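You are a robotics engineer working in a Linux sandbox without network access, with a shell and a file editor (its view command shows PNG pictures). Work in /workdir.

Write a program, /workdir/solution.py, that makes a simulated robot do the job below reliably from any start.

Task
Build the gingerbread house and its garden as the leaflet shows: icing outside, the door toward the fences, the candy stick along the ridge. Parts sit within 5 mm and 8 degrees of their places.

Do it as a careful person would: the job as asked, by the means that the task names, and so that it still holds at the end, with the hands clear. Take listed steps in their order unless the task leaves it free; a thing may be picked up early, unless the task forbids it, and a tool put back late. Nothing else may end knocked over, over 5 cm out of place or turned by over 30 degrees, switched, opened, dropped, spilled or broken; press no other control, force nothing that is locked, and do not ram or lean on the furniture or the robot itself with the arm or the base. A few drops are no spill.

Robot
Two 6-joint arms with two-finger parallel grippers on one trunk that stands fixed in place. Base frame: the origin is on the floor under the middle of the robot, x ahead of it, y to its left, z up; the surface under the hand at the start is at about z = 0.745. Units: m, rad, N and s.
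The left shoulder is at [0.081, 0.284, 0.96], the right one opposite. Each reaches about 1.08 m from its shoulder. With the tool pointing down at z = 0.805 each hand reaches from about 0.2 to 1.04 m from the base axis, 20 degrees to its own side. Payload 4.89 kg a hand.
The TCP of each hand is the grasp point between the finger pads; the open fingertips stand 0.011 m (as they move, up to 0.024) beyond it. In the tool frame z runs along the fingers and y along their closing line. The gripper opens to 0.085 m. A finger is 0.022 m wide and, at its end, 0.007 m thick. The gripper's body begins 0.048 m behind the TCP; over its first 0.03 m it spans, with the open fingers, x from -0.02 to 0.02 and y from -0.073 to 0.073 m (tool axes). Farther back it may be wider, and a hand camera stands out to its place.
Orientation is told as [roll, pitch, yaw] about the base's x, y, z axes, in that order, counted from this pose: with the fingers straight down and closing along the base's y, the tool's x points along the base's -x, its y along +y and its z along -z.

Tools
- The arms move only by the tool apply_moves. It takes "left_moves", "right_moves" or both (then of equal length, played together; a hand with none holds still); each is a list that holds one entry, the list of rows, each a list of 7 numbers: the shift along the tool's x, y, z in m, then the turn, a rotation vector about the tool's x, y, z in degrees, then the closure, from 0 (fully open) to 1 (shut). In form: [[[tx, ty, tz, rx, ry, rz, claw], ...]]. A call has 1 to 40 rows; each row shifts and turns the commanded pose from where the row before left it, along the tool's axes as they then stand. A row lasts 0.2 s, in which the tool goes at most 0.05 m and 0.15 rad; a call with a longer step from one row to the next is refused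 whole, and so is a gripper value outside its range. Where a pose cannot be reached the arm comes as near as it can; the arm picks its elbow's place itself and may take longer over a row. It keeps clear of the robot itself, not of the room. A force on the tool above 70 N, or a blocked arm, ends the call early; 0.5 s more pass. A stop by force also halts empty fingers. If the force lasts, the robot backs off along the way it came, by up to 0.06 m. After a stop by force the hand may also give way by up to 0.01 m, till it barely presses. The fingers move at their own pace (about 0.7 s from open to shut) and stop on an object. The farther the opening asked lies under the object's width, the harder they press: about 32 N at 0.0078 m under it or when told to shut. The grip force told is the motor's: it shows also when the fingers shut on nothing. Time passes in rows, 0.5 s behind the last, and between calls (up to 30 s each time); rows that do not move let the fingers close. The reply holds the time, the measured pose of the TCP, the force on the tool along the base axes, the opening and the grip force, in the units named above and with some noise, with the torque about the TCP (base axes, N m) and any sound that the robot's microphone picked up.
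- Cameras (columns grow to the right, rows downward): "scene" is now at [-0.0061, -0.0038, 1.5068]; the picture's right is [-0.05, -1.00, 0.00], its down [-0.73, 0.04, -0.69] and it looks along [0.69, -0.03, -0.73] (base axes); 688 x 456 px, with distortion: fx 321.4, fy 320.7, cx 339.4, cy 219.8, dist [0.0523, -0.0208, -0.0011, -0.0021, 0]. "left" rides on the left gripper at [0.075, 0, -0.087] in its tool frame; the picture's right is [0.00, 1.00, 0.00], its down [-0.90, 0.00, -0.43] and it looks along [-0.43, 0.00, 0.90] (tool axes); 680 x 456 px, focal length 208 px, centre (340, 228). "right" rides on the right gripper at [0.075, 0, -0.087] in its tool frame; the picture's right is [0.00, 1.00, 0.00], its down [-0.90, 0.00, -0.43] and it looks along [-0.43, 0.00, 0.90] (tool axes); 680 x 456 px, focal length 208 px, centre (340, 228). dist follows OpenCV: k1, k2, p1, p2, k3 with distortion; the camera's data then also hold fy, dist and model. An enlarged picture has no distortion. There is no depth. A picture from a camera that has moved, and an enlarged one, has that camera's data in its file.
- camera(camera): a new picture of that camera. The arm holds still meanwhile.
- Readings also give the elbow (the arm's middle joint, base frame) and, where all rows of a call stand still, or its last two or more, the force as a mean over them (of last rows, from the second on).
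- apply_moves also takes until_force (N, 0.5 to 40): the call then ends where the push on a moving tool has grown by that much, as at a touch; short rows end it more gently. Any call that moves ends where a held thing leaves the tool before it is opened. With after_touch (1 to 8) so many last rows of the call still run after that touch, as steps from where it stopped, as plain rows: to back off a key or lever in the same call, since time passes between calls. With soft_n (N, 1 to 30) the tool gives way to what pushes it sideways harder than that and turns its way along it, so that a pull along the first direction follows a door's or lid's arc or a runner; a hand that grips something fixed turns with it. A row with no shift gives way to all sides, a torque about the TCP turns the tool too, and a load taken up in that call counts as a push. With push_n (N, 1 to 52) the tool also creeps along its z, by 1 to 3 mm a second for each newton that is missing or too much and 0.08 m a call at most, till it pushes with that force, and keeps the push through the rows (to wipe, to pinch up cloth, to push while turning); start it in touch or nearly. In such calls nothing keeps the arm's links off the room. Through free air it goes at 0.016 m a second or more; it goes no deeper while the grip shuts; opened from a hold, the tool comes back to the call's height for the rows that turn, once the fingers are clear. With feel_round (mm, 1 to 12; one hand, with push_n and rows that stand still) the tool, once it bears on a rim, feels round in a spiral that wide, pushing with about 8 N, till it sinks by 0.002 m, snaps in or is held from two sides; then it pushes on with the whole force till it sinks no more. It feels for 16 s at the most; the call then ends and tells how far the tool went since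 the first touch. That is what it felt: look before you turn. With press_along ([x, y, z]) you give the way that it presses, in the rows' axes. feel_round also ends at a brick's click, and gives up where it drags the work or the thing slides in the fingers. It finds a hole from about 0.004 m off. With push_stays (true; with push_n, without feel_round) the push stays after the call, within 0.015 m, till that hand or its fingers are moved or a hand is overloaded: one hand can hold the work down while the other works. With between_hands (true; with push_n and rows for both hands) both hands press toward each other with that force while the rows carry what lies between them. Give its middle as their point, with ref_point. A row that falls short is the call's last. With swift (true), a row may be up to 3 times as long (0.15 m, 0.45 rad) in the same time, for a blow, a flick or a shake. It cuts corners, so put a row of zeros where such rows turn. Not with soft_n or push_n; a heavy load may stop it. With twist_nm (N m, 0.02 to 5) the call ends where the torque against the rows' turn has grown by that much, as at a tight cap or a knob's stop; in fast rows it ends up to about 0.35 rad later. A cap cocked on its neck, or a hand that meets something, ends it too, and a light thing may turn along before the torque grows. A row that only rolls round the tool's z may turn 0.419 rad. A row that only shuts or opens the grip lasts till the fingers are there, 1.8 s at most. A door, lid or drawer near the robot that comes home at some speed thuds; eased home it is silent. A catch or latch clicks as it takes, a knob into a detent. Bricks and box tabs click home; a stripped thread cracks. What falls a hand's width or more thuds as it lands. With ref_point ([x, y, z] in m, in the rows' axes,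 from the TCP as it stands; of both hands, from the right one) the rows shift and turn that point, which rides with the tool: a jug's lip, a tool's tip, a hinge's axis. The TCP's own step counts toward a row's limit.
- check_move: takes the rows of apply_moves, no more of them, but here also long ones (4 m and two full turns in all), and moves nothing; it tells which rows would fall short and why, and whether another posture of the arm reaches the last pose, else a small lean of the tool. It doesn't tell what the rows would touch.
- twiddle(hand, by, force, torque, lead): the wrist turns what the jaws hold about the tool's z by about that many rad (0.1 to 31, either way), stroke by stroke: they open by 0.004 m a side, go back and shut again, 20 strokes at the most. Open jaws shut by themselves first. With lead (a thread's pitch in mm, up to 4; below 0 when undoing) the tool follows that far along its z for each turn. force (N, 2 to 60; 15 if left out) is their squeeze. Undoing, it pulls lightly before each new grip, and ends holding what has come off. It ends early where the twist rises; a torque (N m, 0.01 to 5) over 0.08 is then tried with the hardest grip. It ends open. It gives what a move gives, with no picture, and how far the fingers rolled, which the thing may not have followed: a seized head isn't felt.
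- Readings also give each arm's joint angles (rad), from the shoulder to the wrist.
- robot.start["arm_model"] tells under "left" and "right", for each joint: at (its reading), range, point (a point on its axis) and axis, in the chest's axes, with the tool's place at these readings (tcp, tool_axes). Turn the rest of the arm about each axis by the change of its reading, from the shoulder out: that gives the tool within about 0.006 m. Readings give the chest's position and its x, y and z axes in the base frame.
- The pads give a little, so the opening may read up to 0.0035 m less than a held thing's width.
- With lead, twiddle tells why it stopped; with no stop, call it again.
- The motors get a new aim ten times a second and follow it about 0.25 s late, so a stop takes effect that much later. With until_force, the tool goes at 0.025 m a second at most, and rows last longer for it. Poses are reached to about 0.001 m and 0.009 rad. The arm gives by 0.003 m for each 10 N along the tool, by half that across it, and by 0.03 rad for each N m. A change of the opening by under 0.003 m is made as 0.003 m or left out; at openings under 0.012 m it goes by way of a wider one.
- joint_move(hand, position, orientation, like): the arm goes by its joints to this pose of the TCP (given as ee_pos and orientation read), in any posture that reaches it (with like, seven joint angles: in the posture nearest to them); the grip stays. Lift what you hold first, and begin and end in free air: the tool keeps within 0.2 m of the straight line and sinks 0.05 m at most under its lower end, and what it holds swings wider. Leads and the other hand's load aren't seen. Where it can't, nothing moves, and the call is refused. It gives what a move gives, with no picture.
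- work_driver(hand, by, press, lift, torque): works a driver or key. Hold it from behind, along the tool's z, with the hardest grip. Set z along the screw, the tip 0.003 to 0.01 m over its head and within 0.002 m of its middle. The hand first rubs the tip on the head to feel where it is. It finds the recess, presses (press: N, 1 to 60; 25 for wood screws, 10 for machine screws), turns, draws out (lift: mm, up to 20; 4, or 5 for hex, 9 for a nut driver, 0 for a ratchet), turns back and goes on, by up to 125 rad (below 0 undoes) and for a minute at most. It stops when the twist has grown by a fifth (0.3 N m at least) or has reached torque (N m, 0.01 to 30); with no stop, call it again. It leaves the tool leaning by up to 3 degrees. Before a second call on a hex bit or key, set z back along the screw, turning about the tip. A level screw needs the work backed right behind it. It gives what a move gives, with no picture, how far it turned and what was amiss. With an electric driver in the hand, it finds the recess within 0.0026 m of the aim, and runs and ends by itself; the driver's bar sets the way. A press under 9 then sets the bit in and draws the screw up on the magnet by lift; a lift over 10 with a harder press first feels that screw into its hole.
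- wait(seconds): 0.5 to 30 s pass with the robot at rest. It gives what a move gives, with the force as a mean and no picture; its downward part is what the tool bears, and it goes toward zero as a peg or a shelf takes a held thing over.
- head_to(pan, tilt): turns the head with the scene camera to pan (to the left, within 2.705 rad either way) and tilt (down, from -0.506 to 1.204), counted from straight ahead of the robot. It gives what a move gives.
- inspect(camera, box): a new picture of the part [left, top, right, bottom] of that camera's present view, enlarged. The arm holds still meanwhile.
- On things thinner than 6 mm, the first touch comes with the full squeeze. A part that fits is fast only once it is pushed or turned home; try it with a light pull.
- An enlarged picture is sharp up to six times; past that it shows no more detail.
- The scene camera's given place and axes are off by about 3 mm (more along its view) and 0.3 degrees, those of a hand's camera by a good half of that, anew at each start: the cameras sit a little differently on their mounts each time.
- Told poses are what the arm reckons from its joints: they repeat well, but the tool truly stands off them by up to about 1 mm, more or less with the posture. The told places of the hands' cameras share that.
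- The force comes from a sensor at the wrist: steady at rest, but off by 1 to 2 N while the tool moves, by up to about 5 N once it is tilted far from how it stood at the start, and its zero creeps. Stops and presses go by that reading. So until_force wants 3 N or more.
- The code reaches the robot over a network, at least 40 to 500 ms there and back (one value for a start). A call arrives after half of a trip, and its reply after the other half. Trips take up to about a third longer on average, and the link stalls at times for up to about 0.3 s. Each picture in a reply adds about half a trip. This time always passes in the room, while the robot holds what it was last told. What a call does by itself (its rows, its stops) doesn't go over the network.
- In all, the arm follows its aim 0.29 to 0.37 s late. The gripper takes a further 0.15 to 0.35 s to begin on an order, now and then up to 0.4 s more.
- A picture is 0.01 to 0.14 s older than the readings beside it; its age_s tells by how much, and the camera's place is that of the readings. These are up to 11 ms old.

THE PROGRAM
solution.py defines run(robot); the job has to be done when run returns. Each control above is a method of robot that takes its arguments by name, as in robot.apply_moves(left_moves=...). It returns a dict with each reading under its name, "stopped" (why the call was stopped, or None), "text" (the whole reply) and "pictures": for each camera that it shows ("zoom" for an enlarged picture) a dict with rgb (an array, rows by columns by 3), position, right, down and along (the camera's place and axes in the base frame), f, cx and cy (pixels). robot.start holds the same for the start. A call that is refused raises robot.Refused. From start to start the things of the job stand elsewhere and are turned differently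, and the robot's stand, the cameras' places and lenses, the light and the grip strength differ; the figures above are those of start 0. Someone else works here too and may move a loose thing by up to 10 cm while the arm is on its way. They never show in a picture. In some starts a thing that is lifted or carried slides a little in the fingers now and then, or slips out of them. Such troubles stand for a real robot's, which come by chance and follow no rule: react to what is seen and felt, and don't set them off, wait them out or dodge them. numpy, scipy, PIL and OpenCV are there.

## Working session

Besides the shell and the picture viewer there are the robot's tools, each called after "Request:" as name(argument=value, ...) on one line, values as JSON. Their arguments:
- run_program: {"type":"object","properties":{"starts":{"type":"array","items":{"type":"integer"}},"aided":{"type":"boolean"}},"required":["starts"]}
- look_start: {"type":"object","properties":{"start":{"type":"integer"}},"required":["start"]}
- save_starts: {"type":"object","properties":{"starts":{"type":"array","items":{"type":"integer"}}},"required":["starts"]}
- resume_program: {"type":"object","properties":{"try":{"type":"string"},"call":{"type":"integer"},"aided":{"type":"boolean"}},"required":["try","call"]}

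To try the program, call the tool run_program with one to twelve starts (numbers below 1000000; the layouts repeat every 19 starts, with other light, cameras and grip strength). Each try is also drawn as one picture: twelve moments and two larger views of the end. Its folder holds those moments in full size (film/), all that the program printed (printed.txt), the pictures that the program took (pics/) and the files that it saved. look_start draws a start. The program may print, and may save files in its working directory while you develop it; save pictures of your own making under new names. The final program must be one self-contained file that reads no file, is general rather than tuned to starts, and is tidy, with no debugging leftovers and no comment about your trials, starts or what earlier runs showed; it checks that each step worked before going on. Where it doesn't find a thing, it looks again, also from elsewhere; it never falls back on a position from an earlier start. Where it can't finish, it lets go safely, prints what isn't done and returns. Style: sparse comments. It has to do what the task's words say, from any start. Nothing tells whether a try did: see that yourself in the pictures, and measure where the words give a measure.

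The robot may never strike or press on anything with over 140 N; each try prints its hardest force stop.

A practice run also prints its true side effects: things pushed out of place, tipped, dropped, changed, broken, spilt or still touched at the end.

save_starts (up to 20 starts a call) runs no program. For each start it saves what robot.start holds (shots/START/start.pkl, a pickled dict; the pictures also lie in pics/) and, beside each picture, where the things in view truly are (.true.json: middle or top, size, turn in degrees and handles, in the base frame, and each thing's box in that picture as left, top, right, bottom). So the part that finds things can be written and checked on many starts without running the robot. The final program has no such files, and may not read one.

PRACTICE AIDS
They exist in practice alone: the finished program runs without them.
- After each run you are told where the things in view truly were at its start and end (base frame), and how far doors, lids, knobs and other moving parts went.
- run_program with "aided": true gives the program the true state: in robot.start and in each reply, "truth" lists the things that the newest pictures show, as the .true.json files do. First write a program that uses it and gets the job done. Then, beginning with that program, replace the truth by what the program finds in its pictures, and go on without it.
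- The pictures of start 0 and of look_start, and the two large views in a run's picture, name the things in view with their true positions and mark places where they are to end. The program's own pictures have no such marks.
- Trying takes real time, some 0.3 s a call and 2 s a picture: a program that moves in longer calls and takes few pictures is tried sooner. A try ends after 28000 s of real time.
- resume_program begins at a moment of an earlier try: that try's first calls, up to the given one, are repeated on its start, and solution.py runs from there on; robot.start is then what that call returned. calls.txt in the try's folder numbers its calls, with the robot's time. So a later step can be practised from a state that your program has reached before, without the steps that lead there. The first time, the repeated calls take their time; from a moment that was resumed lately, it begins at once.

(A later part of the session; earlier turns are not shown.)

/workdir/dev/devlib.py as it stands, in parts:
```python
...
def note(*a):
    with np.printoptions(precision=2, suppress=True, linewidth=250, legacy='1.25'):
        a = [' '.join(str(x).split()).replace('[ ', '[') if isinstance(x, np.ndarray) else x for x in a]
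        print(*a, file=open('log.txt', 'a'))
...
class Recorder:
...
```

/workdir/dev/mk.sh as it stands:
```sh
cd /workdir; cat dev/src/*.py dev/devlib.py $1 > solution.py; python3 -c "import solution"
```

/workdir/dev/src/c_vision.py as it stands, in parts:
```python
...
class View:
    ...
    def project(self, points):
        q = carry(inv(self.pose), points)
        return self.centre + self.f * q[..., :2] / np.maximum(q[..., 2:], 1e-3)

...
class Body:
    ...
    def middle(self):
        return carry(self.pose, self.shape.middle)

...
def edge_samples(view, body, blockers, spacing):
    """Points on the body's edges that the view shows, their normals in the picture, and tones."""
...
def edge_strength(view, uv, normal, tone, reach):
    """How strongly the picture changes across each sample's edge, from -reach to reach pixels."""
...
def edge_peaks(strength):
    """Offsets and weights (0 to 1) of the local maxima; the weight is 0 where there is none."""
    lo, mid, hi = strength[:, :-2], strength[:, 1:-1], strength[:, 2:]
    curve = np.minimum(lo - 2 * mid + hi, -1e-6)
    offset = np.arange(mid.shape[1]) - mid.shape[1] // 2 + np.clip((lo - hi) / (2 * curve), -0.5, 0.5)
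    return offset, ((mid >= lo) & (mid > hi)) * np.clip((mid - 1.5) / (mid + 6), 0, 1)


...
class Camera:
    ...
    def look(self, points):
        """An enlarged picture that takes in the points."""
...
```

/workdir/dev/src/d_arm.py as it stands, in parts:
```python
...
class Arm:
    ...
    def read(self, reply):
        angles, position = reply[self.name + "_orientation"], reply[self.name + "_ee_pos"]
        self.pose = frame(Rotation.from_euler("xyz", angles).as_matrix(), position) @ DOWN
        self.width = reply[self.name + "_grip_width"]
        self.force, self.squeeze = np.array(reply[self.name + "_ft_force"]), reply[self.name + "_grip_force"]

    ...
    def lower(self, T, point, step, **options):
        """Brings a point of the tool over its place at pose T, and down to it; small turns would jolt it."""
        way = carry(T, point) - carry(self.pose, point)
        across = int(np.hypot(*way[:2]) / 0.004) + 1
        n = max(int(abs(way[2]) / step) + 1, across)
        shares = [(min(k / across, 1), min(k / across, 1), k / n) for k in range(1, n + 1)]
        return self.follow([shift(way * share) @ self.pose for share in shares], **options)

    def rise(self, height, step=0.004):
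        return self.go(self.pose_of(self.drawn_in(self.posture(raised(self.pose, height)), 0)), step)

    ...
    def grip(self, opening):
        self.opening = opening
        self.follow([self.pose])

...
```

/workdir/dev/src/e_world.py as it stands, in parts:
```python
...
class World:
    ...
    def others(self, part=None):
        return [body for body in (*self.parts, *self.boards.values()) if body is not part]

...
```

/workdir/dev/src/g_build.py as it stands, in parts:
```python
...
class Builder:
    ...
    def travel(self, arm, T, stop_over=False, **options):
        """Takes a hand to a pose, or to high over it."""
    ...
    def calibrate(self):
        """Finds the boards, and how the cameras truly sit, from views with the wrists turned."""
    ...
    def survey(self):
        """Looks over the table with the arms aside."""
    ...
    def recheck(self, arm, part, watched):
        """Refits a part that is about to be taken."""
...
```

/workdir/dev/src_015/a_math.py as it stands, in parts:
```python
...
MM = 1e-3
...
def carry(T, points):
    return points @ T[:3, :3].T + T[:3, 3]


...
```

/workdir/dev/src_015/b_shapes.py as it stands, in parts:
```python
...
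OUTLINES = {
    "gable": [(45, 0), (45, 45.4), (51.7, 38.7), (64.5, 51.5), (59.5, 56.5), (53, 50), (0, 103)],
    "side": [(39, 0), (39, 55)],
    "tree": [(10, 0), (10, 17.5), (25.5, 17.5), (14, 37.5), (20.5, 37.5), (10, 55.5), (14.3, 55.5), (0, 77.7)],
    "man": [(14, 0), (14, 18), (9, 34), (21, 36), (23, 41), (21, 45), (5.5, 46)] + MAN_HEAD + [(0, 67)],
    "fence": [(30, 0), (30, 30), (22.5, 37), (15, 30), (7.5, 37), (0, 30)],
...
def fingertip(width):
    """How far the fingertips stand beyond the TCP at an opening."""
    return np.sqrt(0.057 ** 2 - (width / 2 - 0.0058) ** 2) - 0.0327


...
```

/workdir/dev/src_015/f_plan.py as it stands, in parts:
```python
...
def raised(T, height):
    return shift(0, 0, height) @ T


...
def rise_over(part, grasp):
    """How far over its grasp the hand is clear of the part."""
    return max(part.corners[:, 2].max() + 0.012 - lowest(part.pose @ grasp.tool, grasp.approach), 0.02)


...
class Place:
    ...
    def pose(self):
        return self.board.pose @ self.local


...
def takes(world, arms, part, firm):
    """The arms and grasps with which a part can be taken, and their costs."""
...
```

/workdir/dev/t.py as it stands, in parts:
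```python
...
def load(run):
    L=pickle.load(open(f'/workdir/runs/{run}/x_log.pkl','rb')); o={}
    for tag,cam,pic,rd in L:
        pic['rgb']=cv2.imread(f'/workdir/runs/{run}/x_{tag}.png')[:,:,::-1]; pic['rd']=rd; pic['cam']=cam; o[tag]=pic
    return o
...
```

```bash
cd /workdir; for s in runs/018*; do echo $s; grep RESULT $s/log.txt; done; ls runs/018_start3; grep -n "g [0-9]" runs/018_start3/log.txt | sed -n 8,70p | cut -c1-200
```

```text
runs/018_start1
RESULT gable 6.6 [(7.2, 0.3), (7.2, 0.1), (7.2, 0.0, -0.3), (7.2, 0.1, -5.0)] [-3.42, 3.33] [-3.74, 3.35] 6.75 -> 7.09
RESULT gable 6.0 [(6.4, 16.8), (6.4, 16.3), (6.4, 16.4, 0.0), (6.4, 16.1, -0.1)] [-3.42, 3.57] [-3.25, 3.79] 6.99 -> 7.04
RESULT man 5.0 [(6.8, 17.4), (6.8, 17.3), (6.8, 17.4, -0.5), (6.8, 17.1, 0.0)] [-3.58, 3.43] [-3.68, 3.32] 7.01 -> 7.0
RESULT side 6.3 [(6.8, 1.6), (6.8, 1.3), (6.8, 1.4, -0.7), (6.8, 1.8, -4.5)] [-3.4, 3.59] [-3.02, 3.94] 6.99 -> 6.96
RESULT side 5.5 [(6.4, 17.0), (6.4, 17.1), (6.4, 16.2, -0.6), (6.4, 17.2, -0.1)] [-3.48, 3.56] [-4.06, 3.0] 7.04 -> 7.06
RESULT tree 4.0 [(6.8, 18.3), (6.8, 18.3), (6.8, 18.2, -0.9), (6.8, 18.3, -0.1)] [-3.39, 3.69] [-3.26, 3.87] 7.08 -> 7.13
RESULT tree 6.9 [(6.8, 1.4), (6.8, 1.2), (6.8, 1.8, -0.5), (6.8, 2.0, -4.2)] [-3.47, 3.66] [-3.4, 3.76] 7.13 -> 7.16
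runs/018_start3
RESULT gable 6.6 [(7.1, 0.0), (7.1, 0.1), (7.1, 0.1, -0.5), (7.1, 0.1, -4.8)] [-3.59, 3.41] [-3.2, 3.79] 7.0 -> 6.99
RESULT gable 6.0 [(6.9, 2.4), (6.9, 1.7), (6.9, 1.6, -0.5), (6.9, 2.0, -4.1)] [-3.47, 3.58] [-4.03, 3.11] 7.05 -> 7.14
RESULT man 5.0 [(6.4, 31.4), (6.0, 31.1), (6.0, 31.3, 0.6), (6.0, 30.9, -0.3)] [-3.53, 3.48] [-3.56, 2.91] 7.01 -> 6.47
RESULT side 6.3 [(6.9, 2.6), (6.9, 3.1), (6.9, 3.1, -0.4), (6.9, 3.0, -3.6)] [-3.36, 3.67] [-3.87, 3.16] 7.03 -> 7.03
RESULT side 5.5 [(6.9, 3.9), (6.9, 3.9), (6.9, 4.3, 0.5), (6.9, 4.2, -2.8)] [-3.42, 3.59] [-4.18, 2.85] 7.01 -> 7.03
RESULT tree 4.0 [(6.9, 11.8), (6.9, 12.3), (6.9, 12.0, -0.4), (6.9, 11.9, 0.1)] [-3.39, 3.71] [-3.84, 3.87] 7.1 -> 7.71
RESULT tree 6.9 [(6.9, 1.3), (6.9, 1.8), (6.9, 1.1, -0.9), (6.9, 1.2, -4.1)] [-3.39, 3.76] [-3.38, 3.7] 7.15 -> 7.08
runs/018_start4
RESULT gable 6.6 [(7.0, 0.0), (7.0, 0.1), (7.0, 0.1, -0.6), (7.0, 0.0, -5.6)] [-3.48, 3.54] [-3.31, 3.71] 7.02 -> 7.02
RESULT gable 6.0 [(6.7, 1.9), (6.7, 1.6), (6.7, 2.0, -0.5), (6.7, 1.8, -3.7)] [-3.58, 3.48] [-3.66, 3.42] 7.06 -> 7.08
RESULT man 5.0 [(6.3, 29.4), (5.9, 28.9), (5.9, 29.3, -0.4), (6.3, 29.1, -0.2)] [-3.51, 3.5] [-3.49, 2.92] 7.01 -> 6.41
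RESULT side 6.3 [(6.7, 2.7), (6.7, 2.5), (6.7, 3.1, -0.7), (6.7, 2.9, -3.9)] [-3.39, 3.64] [-3.93, 3.11] 7.03 -> 7.04
RESULT side 5.5 [(6.7, 3.5), (6.7, 3.6), (6.7, 3.3, -0.5), (6.7, 3.9, -3.7)] [-3.4, 3.63] [-3.62, 3.41] 7.03 -> 7.03
RESULT tree 4.0 [(6.7, 11.5), (6.7, 11.4), (6.7, 10.6, -0.6), (6.7, 11.1, 0.0)] [-3.39, 3.76] [-3.76, 3.75] 7.15 -> 7.51
RESULT tree 6.9 [(6.7, 1.5), (6.7, 0.5), (6.7, 1.8, -0.2), (6.7, 1.3, -4.6)] [-3.4, 3.67] [-3.87, 3.8] 7.07 -> 7.67
calls.pkl
calls.txt
film
film.png
log.txt
pics
printed.txt
s028_survey.jpg
s032_fetch_gable.jpg
s046_fetch_gable.jpg
s060_fetch_man.jpg
s074_fetch_side.jpg
s088_fetch_side.jpg
s102_fetch_tree.jpg
s116_fetch_tree.jpg
solution.py
39:    #18 46.8 r [799.8 -89.5 1020.5] F [-0.5 -0.1 -0.2] w 24.4 g 0.1   
40:    #20 51.8 r [746.3 -163. 930.1] F [0.2 -0.7 0.6] w 24.4 g 0.1   
43:    #22 56.5 r [490.1 -439.7 1101.5] F [-0.8 0.5 -0.5] w 24.4 g 0.0   
74:    #29 69.3 l [733.2 244.9 889. ] F [-1.3 -0.1 0.8] w 24.4 g 0.0   
77:    #34 73.7 l [734.3 246.1 850. ] F [-0.9 -0.4 -0.4] w 24.4 g 0.0 {'until_force': 5}  
78:    #35 75.6 l [734.5 246. 843.1] F [-0.8 -0.5 0.7] w 24.4 g 0.1 {'until_force': 4}  
79:    #36 77.2 l [734.4 246. 843.1] F [-0.9 -0.3 0.4] w 7.1 g 0.0   
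80:    #37 78.5 l [734.2 246.3 850. ] F [-0.3 -0.4 -0.7] w 7.1 g 0.1   
81:    #39 84.0 l [734.3 246.1 838.3] F [0. -0.6 0.9] w 7.1 g 0.1 {'until_force': 8}  
82:    #40 85.5 l [734.3 246.2 838.4] F [-0.1 -0.1 0.8] w 16.0 g 0.0   
83:    #41 87.6 l [733.9 246.1 884.6] F [-0.9 0.1 -0.4] w 23.9 g 0.1   
85:    #43 90.7 l [798.4 246.3 890.4] F [-0.8 -0.6 0.5] w 23.9 g 0.0   
88:    #48 95.2 l [800. 245.8 849.9] F [-0.8 -0.4 1. ] w 23.9 g 0.0 {'until_force': 5}  
89:    #49 97.0 l [798.8 245.8 842.7] F [-0.2 -0.7 0.3] w 23.9 g 0.1 {'until_force': 4}  
90:    #50 98.5 l [798.9 245.8 842.9] F [-0.4 -0.4 0. ] w 6.9 g 2.4   
91:    #51 99.7 l [798.9 246.1 850.2] F [-0.5 0.5 -0.5] w 6.9 g 1.7   
92:    #53 105.3 l [799.5 246. 838.8] F [-0.3 -0.5 3. ] w 6.9 g 2.0 {'until_force': 8}  
93:    #54 106.7 l [799.4 246.1 837.8] F [0. 0. 0.3] w 15.5 g 0.0   
94:    #55 108.8 l [799.3 246.1 884.2] F [-0.4 -0.3 -0.6] w 23.7 g 0.0   
96:    #57 112.3 l [668.6 111.4 853.7] F [-0.2 0. -0.4] w 23.7 g 0.1   
99:    #62 116.2 l [669.4 111.6 826.8] F [-0.2 -0.3 0.4] w 23.7 g 0.1 {'until_force': 5}  
100:    #63 118.1 l [669.5 110.4 819.2] F [-0.3 -0.5 0.5] w 23.7 g 0.1 {'until_force': 4}  
101:    #64 119.5 l [669.5 110.4 819.3] F [-0.3 -0.5 0.4] w 6.4 g 31.4   
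102:    #65 120.8 l [669.6 110.6 826.4] F [-0.2 -0.2 0.4] w 6.0 g 31.1   
103:    #67 126.5 l [670. 110.5 819. ] F [-0.6 -0.2 1. ] w 6.0 g 30.9 {'until_force': 8} stopped in row 10 (left hand): TOUCH 
104:    #68 127.9 l [669.9 110.5 819. ] F [-0.5 -0.1 0.2] w 16.0 g 0.2   
105:    #69 129.8 l [669.8 110.6 853.1] F [-0.4 -0.6 -1. ] w 23.9 g 0.1   
107:    #71 134.1 l [603.8 245.8 842.5] F [0.5 -0.1 0.1] w 23.9 g 0.0   
110:    #76 138.1 l [603.8 246.9 814.9] F [-0.5 -0.3 0.8] w 23.9 g 0.0 {'until_force': 5}  
111:    #77 139.9 l [603.8 245.7 807.6] F [-0.5 -0.3 0.3] w 23.9 g 0.0 {'until_force': 4}  
112:    #78 141.4 l [603.9 245.6 807.7] F [-0.2 0. 0.2] w 6.9 g 2.6   
113:    #79 142.6 l [604. 245.6 814.3] F [-0.6 -0.4 -0.4] w 6.9 g 3.1   
114:    #81 148.2 l [604.3 245.4 804.1] F [0.1 -0.7 4.1] w 6.9 g 3.0 {'until_force': 8}  
115:    #82 149.7 l [604.6 245.5 801.7] F [-0.4 -0.8 0.5] w 15.5 g 0.0   
116:    #83 151.5 l [604.6 245.4 836. ] F [0.1 0.4 -0.8] w 23.7 g 0.1   
118:    #85 156.1 l [669. 247.2 841.9] F [-0.4 -0.7 0.3] w 23.7 g 0.1   
121:    #90 160.0 l [670.2 245.9 814.5] F [-0.6 -0.2 -0.2] w 23.7 g 0.0 {'until_force': 5}  
122:    #91 161.8 l [668.6 246.6 808.5] F [-0.1 0.1 0.4] w 23.7 g 0.1 {'until_force': 4}  
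123:    #92 163.3 l [668.8 246.7 808.5] F [0.6 -0.3 0.5] w 6.9 g 3.9   
124:    #93 164.5 l [668.8 246.7 814.7] F [-1.2 -0.1 0.3] w 6.9 g 3.9   
125:    #95 170.1 l [669. 246.5 805.7] F [0.1 0.5 5.3] w 6.9 g 4.2 {'until_force': 8}  
126:    #96 172.0 l [668.9 246.5 805.7] F [0.1 0.2 0.6] w 15.5 g 0.0   
127:    #97 173.8 l [668.7 246.7 837.2] F [0. -0.5 -0.3] w 24.4 g 0.1   
129:    #99 177.8 l [733.8 110.4 863.5] F [0.5 -0.2 0. ] w 24.4 g 0.0   
132:    #104 182.1 l [734.4 110.3 828.3] F [0. -0.1 0.5] w 24.4 g 0.0 {'until_force': 5}  
133:    #105 183.9 l [734.1 111.4 821.5] F [-0.5 -0.6 0.7] w 24.4 g 0.0 {'until_force': 4}  
134:    #106 185.3 l [734. 111.4 821.5] F [-0.6 -0.3 0.7] w 6.9 g 11.8   
135:    #107 186.6 l [734. 111.6 828.3] F [0.1 -0.2 -0.3] w 6.9 g 12.3   
136:    #109 192.3 l [734.6 111.2 821.6] F [-1.3 -0.7 0.7] w 6.9 g 11.9 {'until_force': 8} stopped in row 10 (left hand): TOUCH 
137:    #110 193.8 l [733.8 111.3 821.4] F [-0.7 -0.4 0.1] w 16.4 g 0.1   
138:    #111 195.8 l [734.8 111.2 865. ] F [-0.4 -0.5 -0.2] w 24.4 g 0.1   
140:    #113 199.4 l [798.6 110.3 864.8] F [0.2 -0.6 0.5] w 24.4 g 0.0   
143:    #118 203.6 l [798.6 110.4 827.7] F [-0.4 -0.5 0.4] w 23.9 g 0.0 {'until_force': 5}  
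144:    #119 205.4 l [799.8 111.1 821.1] F [-0.4 -0.3 1.3] w 23.9 g 0.1 {'until_force': 4}  
145:    #120 206.9 l [799.8 111.2 821.2] F [-0.7 -0.2 1.2] w 6.9 g 1.3   
146:    #121 208.1 l [799.7 111.3 828.2] F [-0.5 -0.7 -0.8] w 6.9 g 1.8   
147:    #123 213.7 l [799.5 111. 817.1] F [0.4 -0.6 1.8] w 6.9 g 1.2 {'until_force': 8}  
148:    #124 215.2 l [799.4 110.9 816.5] F [0. 0. 0.1] w 16.0 g 0.1   
149:    #125 217.2 l [799.1 111. 860.5] F [-0.2 0.2 -0.1] w 23.9 g 0.1   
```

View /workdir/runs/018_start3/s028_survey.jpg

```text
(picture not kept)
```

```bash
cd /workdir; cat > dev/ex8.py <<'EOF'

def thickness(view, part, blockers):
    pts, uv, n, t = edge_samples(view, part, [part, *blockers], 3)
    loc = carry(inv(part.pose), pts); ny = view.project(pts + 1e-3 * part.pose[:3, 1]) - uv
    rate = (ny * n).sum(1); ok = (abs(rate) > 0.9 * np.linalg.norm(ny, axis=1)) & (loc[:, 2] > 0.02)
    off, w = edge_peaks(edge_strength(view, uv, n, t, 8)); o = off[np.arange(len(w)), w.argmax(1)] / rate
    y = loc[:, 1] / MM + o
    return round(float(np.diff([np.median(y[ok & (s * loc[:, 1] > 0)]) for s in (-1, 1)])[0]), 2)

def run(robot):
    robot = Recorder(robot); b = Builder(robot); b.calibrate(); b.survey(); w = b.world
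    done = set()
    for part in sorted([p for p in w.parts if p.board or p.kind == 'roof'], key=lambda p: -p.middle[1]):
        again = part.kind in done; done.add(part.kind)
        if again and part.kind in ('roof', 'lollipop', 'fence', 'gable'): continue
        opts = takes(w, b.arms, part, True)
        if not opts: continue
        arm, grasp, _ = opts[0]
        arm.opening, rise = grasp.approach, rise_over(part, grasp)
        b.travel(arm, raised(part.pose @ grasp.tool, rise)); b.recheck(arm, part, False)
        t0 = thickness(b.cameras[arm].look(part.corners), part, w.others(part)) if part.kind in OUTLINES else 0
        T, tips = part.pose @ grasp.tool, fingertip(grasp.width) * Z
        arm.lower(raised(T, 0.007), tips, 0.005, until_force=5); arm.lower(T, tips, 0.0015, until_force=4)
        g = []
        for under in (1.2, 1.6, 2.0, 2.4, 2.8, 3.2, 3.6):
            arm.grip(grasp.width - under * MM); g.append((under, round(arm.width / MM, 1), arm.squeeze))
            if not again: arm.grip(grasp.width + 0.007)
        arm.grip(grasp.release); arm.opening = grasp.approach; arm.rise(rise, 0.008)
        t1 = thickness(b.cameras[arm].look(part.corners), part, w.others(part)) if part.kind in OUTLINES else 0
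        note('RESULT', part.kind, arm.name[0], 'direct' * again, ' '.join('%s:%s/%s' % x for x in g), t0, '->', t1)
EOF
sh dev/mk.sh dev/ex8.py
```

```text
(no output)
```

Request:
run_program(starts=[3,1,5,6])

```text
start 3: the program crashed; ended at 228 s after 131 calls; force stops 0; side effects: none; picture: runs/019_start3/film.png
truly, at the start (base frame, m): slotted house base middle [0.742, -0.105, 0.753], turned 93.0 degrees; door gable middle [0.735, 0.245, 0.802], turned -90.0 degrees; window gable middle [0.8, 0.245, 0.802], turned -90.0 degrees; gingerbread side middle [0.67, 0.245, 0.778], turned -90.0 degrees; gingerbread side middle [0.605, 0.245, 0.778], turned -90.0 degrees; gingerbread tree middle [0.8, 0.11, 0.79], turned -90.0 degrees; gingerbread tree middle [0.735, 0.11, 0.79], turned -90.0 degrees; red lollipop middle [0.605, 0.155, 0.78], turned -90.0 degrees; red lollipop middle [0.578, -0.002, 0.756], turned 68.0 degrees; gingerbread man middle [0.67, 0.11, 0.784], turned -90.0 degrees; gingerbread fence middle [0.588, -0.358, 0.769], turned -84.0 degrees; gingerbread fence middle [0.599, -0.463, 0.769], turned -84.0 degrees; gingerbread roof middle [0.72, -0.326, 0.761], turned -84.0 degrees; gingerbread roof middle [0.731, -0.43, 0.761], turned -84.0 degrees; candy stick middle [0.74, -0.506, 0.765], turned -84.0 degrees; gable board middle [0.7, 0.195, 0.753], turned -90.0 degrees
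truly, at the end (base frame, m): slotted house base middle [0.742, -0.105, 0.753], turned 93.0 degrees; door gable middle [0.729, 0.245, 0.802], turned -90.0 degrees; window gable middle [0.8, 0.245, 0.802], turned -90.0 degrees; gingerbread side middle [0.669, 0.245, 0.778], turned -90.0 degrees; gingerbread side middle [0.604, 0.245, 0.778], turned -90.0 degrees; gingerbread tree middle [0.8, 0.11, 0.79], turned -90.0 degrees; gingerbread tree middle [0.735, 0.11, 0.79], turned -90.0 degrees; red lollipop middle [0.605, 0.155, 0.78], turned -90.0 degrees; red lollipop middle [0.578, -0.002, 0.756], turned 68.0 degrees; gingerbread man middle [0.67, 0.11, 0.784], turned -90.0 degrees; gingerbread fence middle [0.588, -0.358, 0.769], turned -84.0 degrees; gingerbread fence middle [0.599, -0.463, 0.769], turned -84.0 degrees; gingerbread roof middle [0.72, -0.326, 0.761], turned -84.0 degrees; gingerbread roof middle [0.731, -0.43, 0.761], turned -84.0 degrees; candy stick middle [0.74, -0.506, 0.765], turned -84.0 degrees; gable board middle [0.7, 0.195, 0.753], turned -90.0 degrees
Traceback (most recent call last):
  File "solution.py", line 1646, in run
    b.travel(arm, raised(part.pose @ grasp.tool, rise)); b.recheck(arm, part, False)
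                                                         ~~~~~~~~~^^^^^^^^^^^^^^^^^^
  File "solution.py", line 1420, in recheck
    raise Trouble(f"a {part.kind} is not where it was")
<run_path>.Trouble: a tree is not where it was

start 1: the program crashed; ended at 147 s after 89 calls; force stops 0; side effects: none; picture: runs/019_start1/film.png
truly, at the start (base frame, m): slotted house base middle [0.701, -0.058, 0.753], turned -93.0 degrees; door gable middle [0.685, 0.295, 0.802], turned -90.0 degrees; window gable middle [0.75, 0.295, 0.802], turned -90.0 degrees; gingerbread side middle [0.62, 0.295, 0.778], turned -90.0 degrees; gingerbread side middle [0.555, 0.295, 0.778], turned -90.0 degrees; gingerbread tree middle [0.75, 0.16, 0.79], turned -90.0 degrees; gingerbread tree middle [0.685, 0.16, 0.79], turned -90.0 degrees; red lollipop middle [0.53, -0.013, 0.756], turned 61.0 degrees; red lollipop middle [0.629, 0.106, 0.756], turned -83.0 degrees; gingerbread man middle [0.62, 0.16, 0.784], turned -90.0 degrees; gingerbread fence middle [0.524, -0.29, 0.769], turned -90.0 degrees; gingerbread fence middle [0.524, -0.395, 0.769], turned -90.0 degrees; gingerbread roof middle [0.659, -0.272, 0.761], turned -90.0 degrees; gingerbread roof middle [0.659, -0.377, 0.761], turned -90.0 degrees; candy stick middle [0.659, -0.453, 0.765], turned -90.0 degrees; gable board middle [0.65, 0.245, 0.753], turned -90.0 degrees
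truly, at the end (base frame, m): slotted house base middle [0.701, -0.058, 0.753], turned -93.0 degrees; door gable middle [0.685, 0.295, 0.802], turned -90.0 degrees; window gable middle [0.75, 0.295, 0.802], turned -90.0 degrees; gingerbread side middle [0.621, 0.295, 0.778], turned -90.0 degrees; gingerbread side middle [0.555, 0.295, 0.778], turned -90.0 degrees; gingerbread tree middle [0.75, 0.16, 0.79], turned -90.0 degrees; gingerbread tree middle [0.685, 0.16, 0.79], turned -90.0 degrees; red lollipop middle [0.53, -0.013, 0.756], turned 61.0 degrees; red lollipop middle [0.629, 0.106, 0.756], turned -83.0 degrees; gingerbread man middle [0.62, 0.16, 0.784], turned -90.0 degrees; gingerbread fence middle [0.524, -0.29, 0.769], turned -90.0 degrees; gingerbread fence middle [0.524, -0.395, 0.769], turned -90.0 degrees; gingerbread roof middle [0.659, -0.272, 0.761], turned -90.0 degrees; gingerbread roof middle [0.659, -0.377, 0.761], turned -90.0 degrees; candy stick middle [0.659, -0.453, 0.765], turned -90.0 degrees; gable board middle [0.65, 0.245, 0.753], turned -90.0 degrees
Traceback (most recent call last):
  File "solution.py", line 1646, in run
    b.travel(arm, raised(part.pose @ grasp.tool, rise)); b.recheck(arm, part, False)
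                                                         ~~~~~~~~~^^^^^^^^^^^^^^^^^^
  File "solution.py", line 1420, in recheck
    raise Trouble(f"a {part.kind} is not where it was")
<run_path>.Trouble: a man is not where it was

start 5: the program ran to its end; ended at 357 s after 209 calls; force stops 0; side effects: none; picture: runs/019_start5/film.png
truly, at the start (base frame, m): slotted house base middle [0.623, 0.012, 0.753], turned 177.0 degrees; door gable middle [0.706, 0.41, 0.802], turned -87.0 degrees; window gable middle [0.771, 0.413, 0.802], turned -87.0 degrees; gingerbread side middle [0.641, 0.407, 0.778], turned -87.0 degrees; gingerbread side middle [0.576, 0.404, 0.778], turned -87.0 degrees; gingerbread tree middle [0.777, 0.278, 0.79], turned -87.0 degrees; gingerbread tree middle [0.712, 0.275, 0.79], turned -87.0 degrees; red lollipop middle [0.674, 0.173, 0.756], turned -154.0 degrees; red lollipop middle [0.515, 0.209, 0.756], turned 85.0 degrees; gingerbread man middle [0.647, 0.272, 0.784], turned -87.0 degrees; gingerbread fence middle [0.573, -0.213, 0.769], turned -83.0 degrees; gingerbread fence middle [0.585, -0.317, 0.769], turned -83.0 degrees; gingerbread roof middle [0.705, -0.18, 0.761], turned -83.0 degrees; gingerbread roof middle [0.717, -0.284, 0.761], turned -83.0 degrees; candy stick middle [0.725, -0.359, 0.765], turned -83.0 degrees; roof board middle [0.669, -0.262, 0.755], turned -83.0 degrees
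truly, at the end (base frame, m): slotted house base middle [0.623, 0.012, 0.753], turned 177.0 degrees; door gable middle [0.706, 0.41, 0.802], turned -87.0 degrees; window gable middle [0.77, 0.414, 0.802], turned -87.0 degrees; gingerbread side middle [0.641, 0.407, 0.778], turned -87.0 degrees; gingerbread side middle [0.576, 0.404, 0.778], turned -87.0 degrees; gingerbread tree middle [0.777, 0.278, 0.79], turned -87.0 degrees; gingerbread tree middle [0.712, 0.275, 0.79], turned -87.0 degrees; red lollipop middle [0.674, 0.173, 0.756], turned -154.0 degrees; red lollipop middle [0.515, 0.209, 0.756], turned 85.0 degrees; gingerbread man middle [0.648, 0.272, 0.784], turned -87.0 degrees; gingerbread fence middle [0.573, -0.213, 0.769], turned -83.0 degrees; gingerbread fence middle [0.585, -0.317, 0.769], turned -83.0 degrees; gingerbread roof middle [0.705, -0.181, 0.761], turned -83.0 degrees; gingerbread roof middle [0.717, -0.284, 0.761], turned -83.0 degrees; candy stick middle [0.725, -0.36, 0.765], turned -83.0 degrees; roof board middle [0.669, -0.263, 0.755], turned -83.0 degrees

start 6: the program ran to its end; ended at 389 s after 211 calls; force stops 0; side effects: none; picture: runs/019_start6/film.png
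truly, at the start (base frame, m): slotted house base middle [0.753, -0.065, 0.753], turned -92.0 degrees; door gable middle [0.705, 0.316, 0.802], turned -87.0 degrees; window gable middle [0.77, 0.319, 0.802], turned -87.0 degrees; gingerbread side middle [0.64, 0.313, 0.778], turned -87.0 degrees; gingerbread side middle [0.575, 0.31, 0.778], turned -87.0 degrees; gingerbread tree middle [0.777, 0.184, 0.79], turned -87.0 degrees; gingerbread tree middle [0.712, 0.181, 0.79], turned -87.0 degrees; red lollipop middle [0.57, 0.183, 0.764], turned -126.0 degrees; red lollipop middle [0.687, 0.157, 0.762], turned -148.0 degrees; gingerbread man middle [0.647, 0.178, 0.784], turned -87.0 degrees; gingerbread fence middle [0.544, -0.301, 0.769], turned -86.0 degrees; gingerbread fence middle [0.551, -0.405, 0.769], turned -86.0 degrees; gingerbread roof middle [0.661, -0.289, 0.761], turned -87.0 degrees; gingerbread roof middle [0.685, -0.378, 0.761], turned -86.0 degrees; candy stick middle [0.69, -0.454, 0.765], turned -86.0 degrees; gable board middle [0.673, 0.264, 0.753], turned -87.0 degrees
truly, at the end (base frame, m): slotted house base middle [0.753, -0.065, 0.753], turned -92.0 degrees; door gable middle [0.705, 0.316, 0.802], turned -87.0 degrees; window gable middle [0.77, 0.319, 0.802], turned -88.0 degrees; gingerbread side middle [0.64, 0.313, 0.778], turned -88.0 degrees; gingerbread side middle [0.575, 0.31, 0.778], turned -88.0 degrees; gingerbread tree middle [0.777, 0.184, 0.79], turned -87.0 degrees; gingerbread tree middle [0.712, 0.181, 0.79], turned -87.0 degrees; red lollipop middle [0.57, 0.183, 0.763], turned -126.0 degrees; red lollipop middle [0.687, 0.157, 0.762], turned -148.0 degrees; gingerbread man middle [0.647, 0.178, 0.784], turned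 -88.0 degrees; gingerbread fence middle [0.543, -0.301, 0.769], turned -86.0 degrees; gingerbread fence middle [0.551, -0.405, 0.769], turned -86.0 degrees; gingerbread roof middle [0.661, -0.288, 0.761], turned -87.0 degrees; gingerbread roof middle [0.685, -0.378, 0.761], turned -86.0 degrees; candy stick middle [0.69, -0.453, 0.765], turned -86.0 degrees; roof board middle [0.638, -0.354, 0.755], turned -86.0 degrees
```

```bash
cd /workdir; for s in runs/019*; do echo $s; grep -E "RESULT|^fetch" $s/log.txt | cut -c1-200; done; ls runs/019_start3 runs/019_start1
```

```text
runs/019_start1
fetch gable [750.16 293.21 750.61 0.15 0.03 -89.96] 0.9 0.0 123
RESULT gable l  1.2:6.8/2.8 1.6:6.8/2.2 2.0:6.4/17.4 2.4:6.8/4.8 2.8:6.4/16.9 3.2:6.4/18.5 3.6:6.4/18.2 7.01 -> 6.97
fetch side [620.18 293.69 750.91 0.01 -0.16 -89.83] 0.89 0.0 113
RESULT side l  1.2:6.4/16.7 1.6:6.4/16.2 2.0:6.8/5.0 2.4:6.4/17.4 2.8:6.4/18.2 3.2:6.4/18.7 3.6:6.4/17.6 7.09 -> 6.99
fetch side [555.41 293.79 750.66 0.1 -0.2 -89.82] 0.88 0.0 113
RESULT side l direct 1.2:6.4/16.6 1.6:6.4/16.2 2.0:6.8/4.9 2.4:6.8/4.6 2.8:6.8/6.2 3.2:6.8/5.4 3.6:6.8/8.1 7.06 -> 7.17
fetch man [620.29 158.4 750.68 0.16 -0.14 -89.89] 0.71 0.18 72
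runs/019_start3
fetch side [669.6 246.51 750.83 -0.05 -0.01 -89.98] 0.91 0.0 113
RESULT side l  1.2:6.9/4.9 1.6:6.9/5.5 2.0:6.9/6.0 2.4:6.9/5.7 2.8:5.2/32.0 3.2:5.2/5.8 3.6:4.8/34.8 7.04 -> 6.09
fetch side [604.37 246.39 750.52 0.06 -0.11 -90. ] 0.89 0.0 113
RESULT side l direct 1.2:6.9/2.7 1.6:6.9/2.5 2.0:5.6/30.4 2.4:5.6/30.9 2.8:5.6/30.6 3.2:5.6/30.9 3.6:5.6/30.2 7.02 -> 6.5
fetch gable [734.18 246.37 750.85 0.09 0.05 -90.01] 0.9 0.0 163
RESULT gable l  1.2:6.9/2.7 1.6:6.9/4.6 2.0:6.9/4.8 2.4:6.9/5.2 2.8:5.2/30.3 3.2:5.2/6.2 3.6:4.8/34.3 7.14 -> 6.33
fetch lollipop [604.4 156.12 750.86 0.38 -0.15 -89.99] 0.82 0.81 28
RESULT lollipop l  1.2:20.4/0.5 1.6:20.4/2.6 2.0:20.4/3.5 2.4:20.4/3.2 2.8:20.0/5.6 3.2:20.0/4.4 3.6:20.0/6.9 0 -> 0
fetch man [669.39 111.24 750.72 -0.01 0.06 -89.87] 0.74 0.18 72
RESULT man l  1.2:6.4/30.6 1.6:6.0/33.0 2.0:6.0/35.2 2.4:6.0/6.9 2.8:6.0/6.6 3.2:6.0/7.2 3.6:6.0/36.0 7.01 -> 6.09
fetch tree [799.52 111.09 750.93 0.04 -0.04 -89.99] 0.69 0.0 78
runs/019_start5
fetch gable [770.56 412.65 751.1 0.07 0.06 -87.11] 0.87 0.0 159
RESULT gable l  1.2:6.7/3.0 1.6:6.7/3.2 2.0:6.5/21.8 2.4:6.7/6.0 2.8:6.5/21.9 3.2:6.5/22.0 3.6:6.5/21.4 7.1 -> 7.1
fetch side [640.89 406.36 751.17 -0.06 -0.02 -87.23] 0.91 0.0 111
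RESULT side l  1.2:6.5/20.8 1.6:6.5/21.3 2.0:6.5/21.1 2.4:6.7/6.1 2.8:6.5/21.0 3.2:6.5/22.3 3.6:6.5/22.6 7.05 -> 7.03
fetch side [576.15 403.04 751.03 0.03 -0.03 -87.1 ] 0.9 0.0 111
RESULT side l direct 1.2:6.5/20.9 1.6:6.5/20.9 2.0:6.5/21.6 2.4:6.5/21.0 2.8:6.5/21.1 3.2:6.5/21.1 3.6:6.5/21.1 7.05 -> 6.95
fetch tree [777.34 277.91 751.37 -0.17 0.05 -87.18] 0.78 0.29 78
RESULT tree l  1.2:6.5/21.0 1.6:6.5/22.3 2.0:6.5/22.7 2.4:6.5/4.8 2.8:6.5/23.7 3.2:5.9/24.6 3.6:5.9/24.5 7.05 -> 6.45
fetch tree [712.37 274.7 751.35 -0.14 -0.03 -87.15] 0.77 0.86 77
RESULT tree l direct 1.2:6.7/21.0 1.6:6.7/21.0 2.0:6.7/6.7 2.4:6.7/6.4 2.8:6.7/22.2 3.2:6.7/22.7 3.6:6.7/22.6 7.07 -> 6.96
fetch man [647.48 271.39 751.27 -0.03 0.06 -87.17] 0.84 0.45 68
RESULT man l  1.2:6.7/21.4 1.6:6.7/21.2 2.0:6.7/21.8 2.4:6.7/6.5 2.8:6.7/21.8 3.2:6.7/22.2 3.6:6.7/21.8 7.02 -> 7.03
fetch roof [704.64 -180.03 751.01 -0.71 0.08 96.58] 0.78 0.91 217
RESULT roof l  1.2:15.1/2.0 1.6:18.4/0.1 2.0:14.3/2.1 2.4:14.3/5.3 2.8:14.3/5.4 3.2:14.3/6.7 3.6:14.3/8.3 0 -> 0
fetch fence [573.19 -213.94 750.99 -0.04 0.14 -83.31] 0.84 0.12 99
RESULT fence l  1.2:6.7/3.5 1.6:6.7/2.9 2.0:6.5/21.5 2.4:6.7/6.0 2.8:6.5/21.9 3.2:6.5/22.6 3.6:6.5/22.7 7.09 -> 6.83
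fetch candy [725.31 -359.83 765.26 -0.34 0.27 -83.32] 0.88 0.83 121
RESULT candy r  1.2:11.6/2.0 1.6:11.6/15.1 2.0:11.6/16.7 2.4:11.6/16.4 2.8:11.6/16.4 3.2:11.6/16.7 3.6:11.6/17.0 0 -> 0
runs/019_start6
fetch gable [769.82 320.42 750.82 0.07 0.04 -87.37] 0.8 0.0 157
RESULT gable l  1.2:6.7/4.4 1.6:6.7/4.8 2.0:6.7/5.7 2.4:5.5/29.6 2.8:5.5/34.3 3.2:5.3/33.2 3.6:5.3/33.1 7.1 -> 6.14
fetch side [639.79 314.52 750.9 -0.09 -0. -87.38] 0.91 0.0 109
RESULT side l  1.2:5.5/28.0 1.6:6.0/0.1 2.0:6.0/0.1 2.4:5.5/5.6 2.8:4.8/33.3 3.2:4.8/33.2 3.6:4.8/32.8 7.04 -> 5.93
fetch side [575.03 311.4 750.74 0.03 -0.06 -87.47] 0.9 0.0 109
RESULT side l direct 1.2:5.5/28.4 1.6:5.5/28.1 2.0:6.0/5.8 2.4:6.0/5.7 2.8:5.3/33.8 3.2:5.3/33.3 3.6:5.3/33.1 7.03 -> 6.31
fetch tree [776.24 185.42 750.9 -0.02 0.05 -87.49] 0.69 0.57 75
RESULT tree l  1.2:6.7/2.2 1.6:6.5/30.4 2.0:6.0/32.5 2.4:6.5/6.9 2.8:6.0/34.3 3.2:6.0/34.0 3.6:6.0/34.4 7.13 -> 6.51
fetch tree [711.27 182.31 751.06 0.01 0. -87.25] 0.73 0.71 75
RESULT tree l direct 1.2:6.0/28.5 1.6:6.0/28.7 2.0:6.0/32.7 2.4:5.5/32.8 2.8:5.5/32.9 3.2:5.5/32.1 3.6:5.5/32.7 7.13 -> 6.03
fetch man [646.16 179.57 750.83 -0.04 0.1 -87.32] 0.79 0.27 68
RESULT man l  1.2:6.0/28.9 1.6:6.5/0.5 2.0:6.0/5.0 2.4:6.0/6.6 2.8:6.0/34.4 3.2:5.5/34.2 3.6:5.5/34.8 7.03 -> 5.96
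fetch roof [661.09 -288.85 751.32 -0.19 0.82 93.03] 0.79 0.83 233
RESULT roof r  1.2:14.9/2.5 1.6:14.9/3.3 2.0:14.4/6.7 2.4:14.4/7.7 2.8:14.4/7.8 3.2:14.4/8.7 3.6:14.4/11.1 0 -> 0
fetch fence [543.66 -299.65 750.89 0.04 0.09 -86.17] 0.83 0.0 101
RESULT fence l  1.2:6.0/28.0 1.6:6.0/0.3 2.0:6.0/5.3 2.4:6.0/6.5 2.8:5.5/34.0 3.2:5.3/33.2 3.6:5.3/33.6 7.08 -> 5.76
fetch candy [688.86 -453.33 765.21 -0.22 0.2 -86.21] 0.85 0.84 130
RESULT candy r  1.2:11.5/3.5 1.6:11.5/17.3 2.0:11.5/17.4 2.4:11.5/17.3 2.8:11.5/17.0 3.2:11.5/17.7 3.6:11.5/17.3 0 -> 0
runs/019_start1:
calls.pkl
calls.txt
film
film.png
log.txt
pics
printed.txt
s028_survey.jpg
s030_fetch_gable.jpg
s052_fetch_side.jpg
s074_fetch_side.jpg
s089_fetch_man.jpg
solution.py

runs/019_start3:
calls.pkl
calls.txt
film
film.png
log.txt
pics
printed.txt
s028_survey.jpg
s030_fetch_side.jpg
s052_fetch_side.jpg
s067_fetch_gable.jpg
s089_fetch_lollipop.jpg
s109_fetch_man.jpg
s131_fetch_tree.jpg
solution.py
```

```bash
cd /workdir; for s in runs/01[1-7]*; do echo -n "$s: "; grep -hE "^ +#[0-9]+ .* w [0-9.]+ g [0-9]{1,2}\.[0-9]" $s/log.txt 2>/dev/null | awk '{for(i=1;i<=NF;i++){if($i=="w")w=$(i+1); if($i=="g")g=$(i+1)}; if(g>3) k[$3" "w"/"int(g/2)*2]++} END{for(x in k) if(k[x]>1) printf "%s  ", x; print ""}'; done; python3 - <<'EOF'
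import pickle
f=open('/workdir/runs/019_start5/calls.pkl','rb')
k=0
while True:
    try: name,kw,r=pickle.load(f)
    except EOFError: break
    if 33<=k<=48 and name=='apply_moves': print(k, r['t'], [round((1-row[6])*85,2) for row in kw['left_moves'][0]][:2], r['left_grip_width'], r['left_grip_force'], [x for x in r if not x.startswith(('left','right','chest','head'))])
    if k==37: print(r['text'])
    k+=1
EOF
```

```text
runs/011_start5: l 14.3/12  l 5.9/24  r 14.9/10  l 6.5/24  r 11.6/16  r 14.9/12  
runs/012_start5: 
runs/013_start5: 
runs/014_start0: 
runs/014_start1: 
runs/014_start5: 
runs/015_start0: l 6.0/30  l 6.0/28  
runs/015_start1: l 6.4/20  
runs/015_start3: l 4.8/34  
runs/015_start5: l 6.5/24  
runs/016_start0: 
runs/016_start1: 
runs/017_start0: l 5.6/28  l 5.2/28  l 6.0/30  l 5.6/30  
runs/017_start3: l 4.3/34  l 4.8/34  l 5.2/34  
runs/017_start4: l 5.6/32  l 5.2/32  
runs/017_start5: l 6.5/24  
33 73.6 [24.0, 24.0] 0.0243 0.1 ['stopped', 'text', 't', 'pictures']
34 75.3 [5.8] 0.0067 3.0 ['stopped', 'text', 't', 'pictures']
35 76.8 [14.0] 0.0135 0.0 ['stopped', 'text', 't', 'pictures']
36 78.3 [5.4] 0.0067 3.2 ['stopped', 'text', 't', 'pictures']
37 79.9 [14.0] 0.0135 0.1 ['stopped', 'text', 't', 'pictures']
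t: 79.9
left_ee_pos: [0.7699, 0.4127, 0.8436]
left_orientation: [0.003, 0.0, -1.526]
left_ft_force: [0.0, 0.4, 0.3]
left_mean force: [-0.18, 0.38, 0.2]
left_torque: [-0.06, 0.01, 0.0]
left_grip_width: 0.0135
left_grip_force: 0.1
left_joint angles: [-0.18, 0.67, 0.0, 1.459, 2.133, 1.571, -1.703]
left_elbow: [0.3209, 0.4598, 1.2931]
right_ee_pos: [0.489, -0.4396, 1.0999]
right_orientation: [0.559, -0.002, -0.459]
right_ft_force: [1.4, -1.4, 0.3]
right_mean force: [1.31, -1.49, 0.3]
right_torque: [0.16, 0.21, 0.16]
right_grip_width: 0.0235
right_grip_force: 0.1
right_joint angles: [-0.693, -0.276, 0.0, 1.974, 1.555, 1.028, -0.274]
right_elbow: [-0.0249, -0.3409, 1.3691]
left joints allow a turn about the tool's z of: [1.222, -4.712]
chest position: [0.0, 0.0, 0.9599]
chest axes: [[1.0, 0.0, 0.0], [0.0, 1.0, 0.0], [0.0, 0.0, 1.0]]
head pan, tilt: [0.002, 0.85]
38 81.6 [5.0] 0.0065 21.8 ['stopped', 'text', 't', 'pictures']
39 83.1 [14.0] 0.014 0.1 ['stopped', 'text', 't', 'pictures']
40 84.5 [4.6] 0.0067 6.0 ['stopped', 'text', 't', 'pictures']
41 86.2 [14.0] 0.0143 0.0 ['stopped', 'text', 't', 'pictures']
42 88.1 [4.2] 0.0065 21.9 ['stopped', 'text', 't', 'pictures']
43 89.6 [14.0] 0.014 0.0 ['stopped', 'text', 't', 'pictures']
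44 91.1 [3.8] 0.0065 22.0 ['stopped', 'text', 't', 'pictures']
45 92.6 [14.0] 0.014 0.0 ['stopped', 'text', 't', 'pictures']
46 93.9 [3.4] 0.0065 21.4 ['stopped', 'text', 't', 'pictures']
47 95.5 [14.0] 0.014 0.0 ['stopped', 'text', 't', 'pictures']
48 97.3 [16.0] 0.0167 0.0 ['stopped', 'text', 't', 'pictures']
```

```bash
cd /workdir; cat > dev/ex9.py <<'EOF'

def run(robot):
    robot = Recorder(robot); b = Builder(robot); b.calibrate(); b.survey(); w = b.world
    rng = np.random.default_rng(1)
    parts = sorted([p for p in w.parts if p.board and p.kind in ('gable', 'side')], key=lambda p: p.kind)
    def rd(arm): return '%.1f/%.1f' % (arm.width / MM, arm.squeeze)
    for k, part in enumerate(parts):
        arm, grasp, _ = takes(w, b.arms, part, True)[0]
        arm.opening, rise = grasp.approach, rise_over(part, grasp)
        b.travel(arm, raised(part.pose @ grasp.tool, rise)); b.recheck(arm, part, False)
        T, tips = part.pose @ grasp.tool, fingertip(grasp.width) * Z
        arm.lower(raised(T, 0.007), tips, 0.005, until_force=5); arm.lower(T, tips, 0.0015, until_force=4)
        g = []
        if k == 0:
            for first, second in ((6.4, 3.3), (6.8, 3.7), (7.5, 4.4), (8, 4.8), (6.4, 2.5), (7.2, 4.0), (6.4, 3.3), (6.8, 3.7), (7.5, 4.4), (8, 4.8)):
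                arm.grip(first * MM); a = rd(arm); arm.grip(second * MM); g.append('%s:%s>%s:%s' % (first, a, second, rd(arm))); arm.grip(0.014)
        elif k == 1:
            for asked in (4.6, 3.6, 5.0, 4.2, 5.4, 3.0, 4.6, 3.6):
                rows = [[0, 0, 0, 0, 0, 0, float(1 - o / 85)] for o in np.linspace(8, asked, 8)]
                arm.read(robot.apply_moves(**{arm.name + '_moves': [rows]})); g.append('ramp %s:%s' % (asked, rd(arm))); arm.grip(0.014)
        else:
            res = []
            for asked in rng.permutation(np.arange(3.0, 6.7, 0.2).round(1)):
                arm.grip((0.014, 0.022)[k - 2]); arm.grip(asked * MM); res.append('%s:%s' % (asked, rd(arm)))
            g = sorted(res)
        arm.grip(grasp.release); arm.opening = grasp.approach; arm.rise(rise, 0.008)
        note('RESULT', part.kind, arm.name[0], '  '.join(g))
EOF
sh dev/mk.sh dev/ex9.py
```

```text
(no output)
```

Request:
run_program(starts=[1,5])

```text
start 1: the program ran to its end; ended at 289 s after 174 calls; force stops 0; side effects: none; picture: runs/020_start1/film.png
truly, at the start (base frame, m): slotted house base middle [0.701, -0.058, 0.753], turned -93.0 degrees; door gable middle [0.685, 0.295, 0.802], turned -90.0 degrees; window gable middle [0.75, 0.295, 0.802], turned -90.0 degrees; gingerbread side middle [0.62, 0.295, 0.778], turned -90.0 degrees; gingerbread side middle [0.555, 0.295, 0.778], turned -90.0 degrees; gingerbread tree middle [0.75, 0.16, 0.79], turned -90.0 degrees; gingerbread tree middle [0.685, 0.16, 0.79], turned -90.0 degrees; red lollipop middle [0.53, -0.013, 0.756], turned 61.0 degrees; red lollipop middle [0.629, 0.106, 0.756], turned -83.0 degrees; gingerbread man middle [0.62, 0.16, 0.784], turned -90.0 degrees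; gingerbread fence middle [0.524, -0.29, 0.769], turned -90.0 degrees; gingerbread fence middle [0.524, -0.395, 0.769], turned -90.0 degrees; gingerbread roof middle [0.659, -0.272, 0.761], turned -90.0 degrees; gingerbread roof middle [0.659, -0.377, 0.761], turned -90.0 degrees; candy stick middle [0.659, -0.453, 0.765], turned -90.0 degrees; gable board middle [0.65, 0.245, 0.753], turned -90.0 degrees
truly, at the end (base frame, m): slotted house base middle [0.701, -0.058, 0.753], turned -93.0 degrees; door gable middle [0.685, 0.295, 0.802], turned -90.0 degrees; window gable middle [0.75, 0.295, 0.802], turned -90.0 degrees; gingerbread side middle [0.62, 0.295, 0.778], turned -89.0 degrees; gingerbread side middle [0.555, 0.295, 0.778], turned -90.0 degrees; gingerbread tree middle [0.75, 0.16, 0.79], turned -90.0 degrees; gingerbread tree middle [0.685, 0.16, 0.79], turned -90.0 degrees; red lollipop middle [0.53, -0.013, 0.756], turned 61.0 degrees; red lollipop middle [0.629, 0.106, 0.756], turned -84.0 degrees; gingerbread man middle [0.62, 0.16, 0.784], turned -90.0 degrees; gingerbread fence middle [0.524, -0.29, 0.769], turned -90.0 degrees; gingerbread fence middle [0.524, -0.395, 0.769], turned -90.0 degrees; gingerbread roof middle [0.659, -0.272, 0.761], turned -90.0 degrees; gingerbread roof middle [0.659, -0.377, 0.761], turned -90.0 degrees; candy stick middle [0.659, -0.453, 0.765], turned -90.0 degrees; gable board middle [0.65, 0.245, 0.753], turned -90.0 degrees

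start 5: the program ran to its end; ended at 318 s after 174 calls; force stops 0; side effects: none; picture: runs/020_start5/film.png
truly, at the start (base frame, m): slotted house base middle [0.623, 0.012, 0.753], turned 177.0 degrees; door gable middle [0.706, 0.41, 0.802], turned -87.0 degrees; window gable middle [0.771, 0.413, 0.802], turned -87.0 degrees; gingerbread side middle [0.641, 0.407, 0.778], turned -87.0 degrees; gingerbread side middle [0.576, 0.404, 0.778], turned -87.0 degrees; gingerbread tree middle [0.777, 0.278, 0.79], turned -87.0 degrees; gingerbread tree middle [0.712, 0.275, 0.79], turned -87.0 degrees; red lollipop middle [0.674, 0.173, 0.756], turned -154.0 degrees; red lollipop middle [0.515, 0.209, 0.756], turned 85.0 degrees; gingerbread man middle [0.647, 0.272, 0.784], turned -87.0 degrees; gingerbread fence middle [0.573, -0.213, 0.769], turned -83.0 degrees; gingerbread fence middle [0.585, -0.317, 0.769], turned -83.0 degrees; gingerbread roof middle [0.705, -0.18, 0.761], turned -83.0 degrees; gingerbread roof middle [0.717, -0.284, 0.761], turned -83.0 degrees; candy stick middle [0.725, -0.359, 0.765], turned -83.0 degrees; roof board middle [0.669, -0.262, 0.755], turned -83.0 degrees
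truly, at the end (base frame, m): slotted house base middle [0.623, 0.012, 0.753], turned 177.0 degrees; door gable middle [0.706, 0.41, 0.802], turned -87.0 degrees; window gable middle [0.771, 0.413, 0.802], turned -88.0 degrees; gingerbread side middle [0.641, 0.407, 0.778], turned -87.0 degrees; gingerbread side middle [0.576, 0.404, 0.778], turned -87.0 degrees; gingerbread tree middle [0.777, 0.278, 0.79], turned -87.0 degrees; gingerbread tree middle [0.712, 0.275, 0.79], turned -87.0 degrees; red lollipop middle [0.674, 0.173, 0.756], turned -154.0 degrees; red lollipop middle [0.515, 0.209, 0.756], turned 85.0 degrees; gingerbread man middle [0.647, 0.272, 0.784], turned -87.0 degrees; gingerbread fence middle [0.573, -0.213, 0.769], turned -83.0 degrees; gingerbread fence middle [0.585, -0.317, 0.769], turned -83.0 degrees; gingerbread roof middle [0.705, -0.18, 0.761], turned -83.0 degrees; gingerbread roof middle [0.717, -0.284, 0.761], turned -83.0 degrees; candy stick middle [0.725, -0.359, 0.765], turned -83.0 degrees; gable board middle [0.673, 0.358, 0.753], turned -87.0 degrees
```

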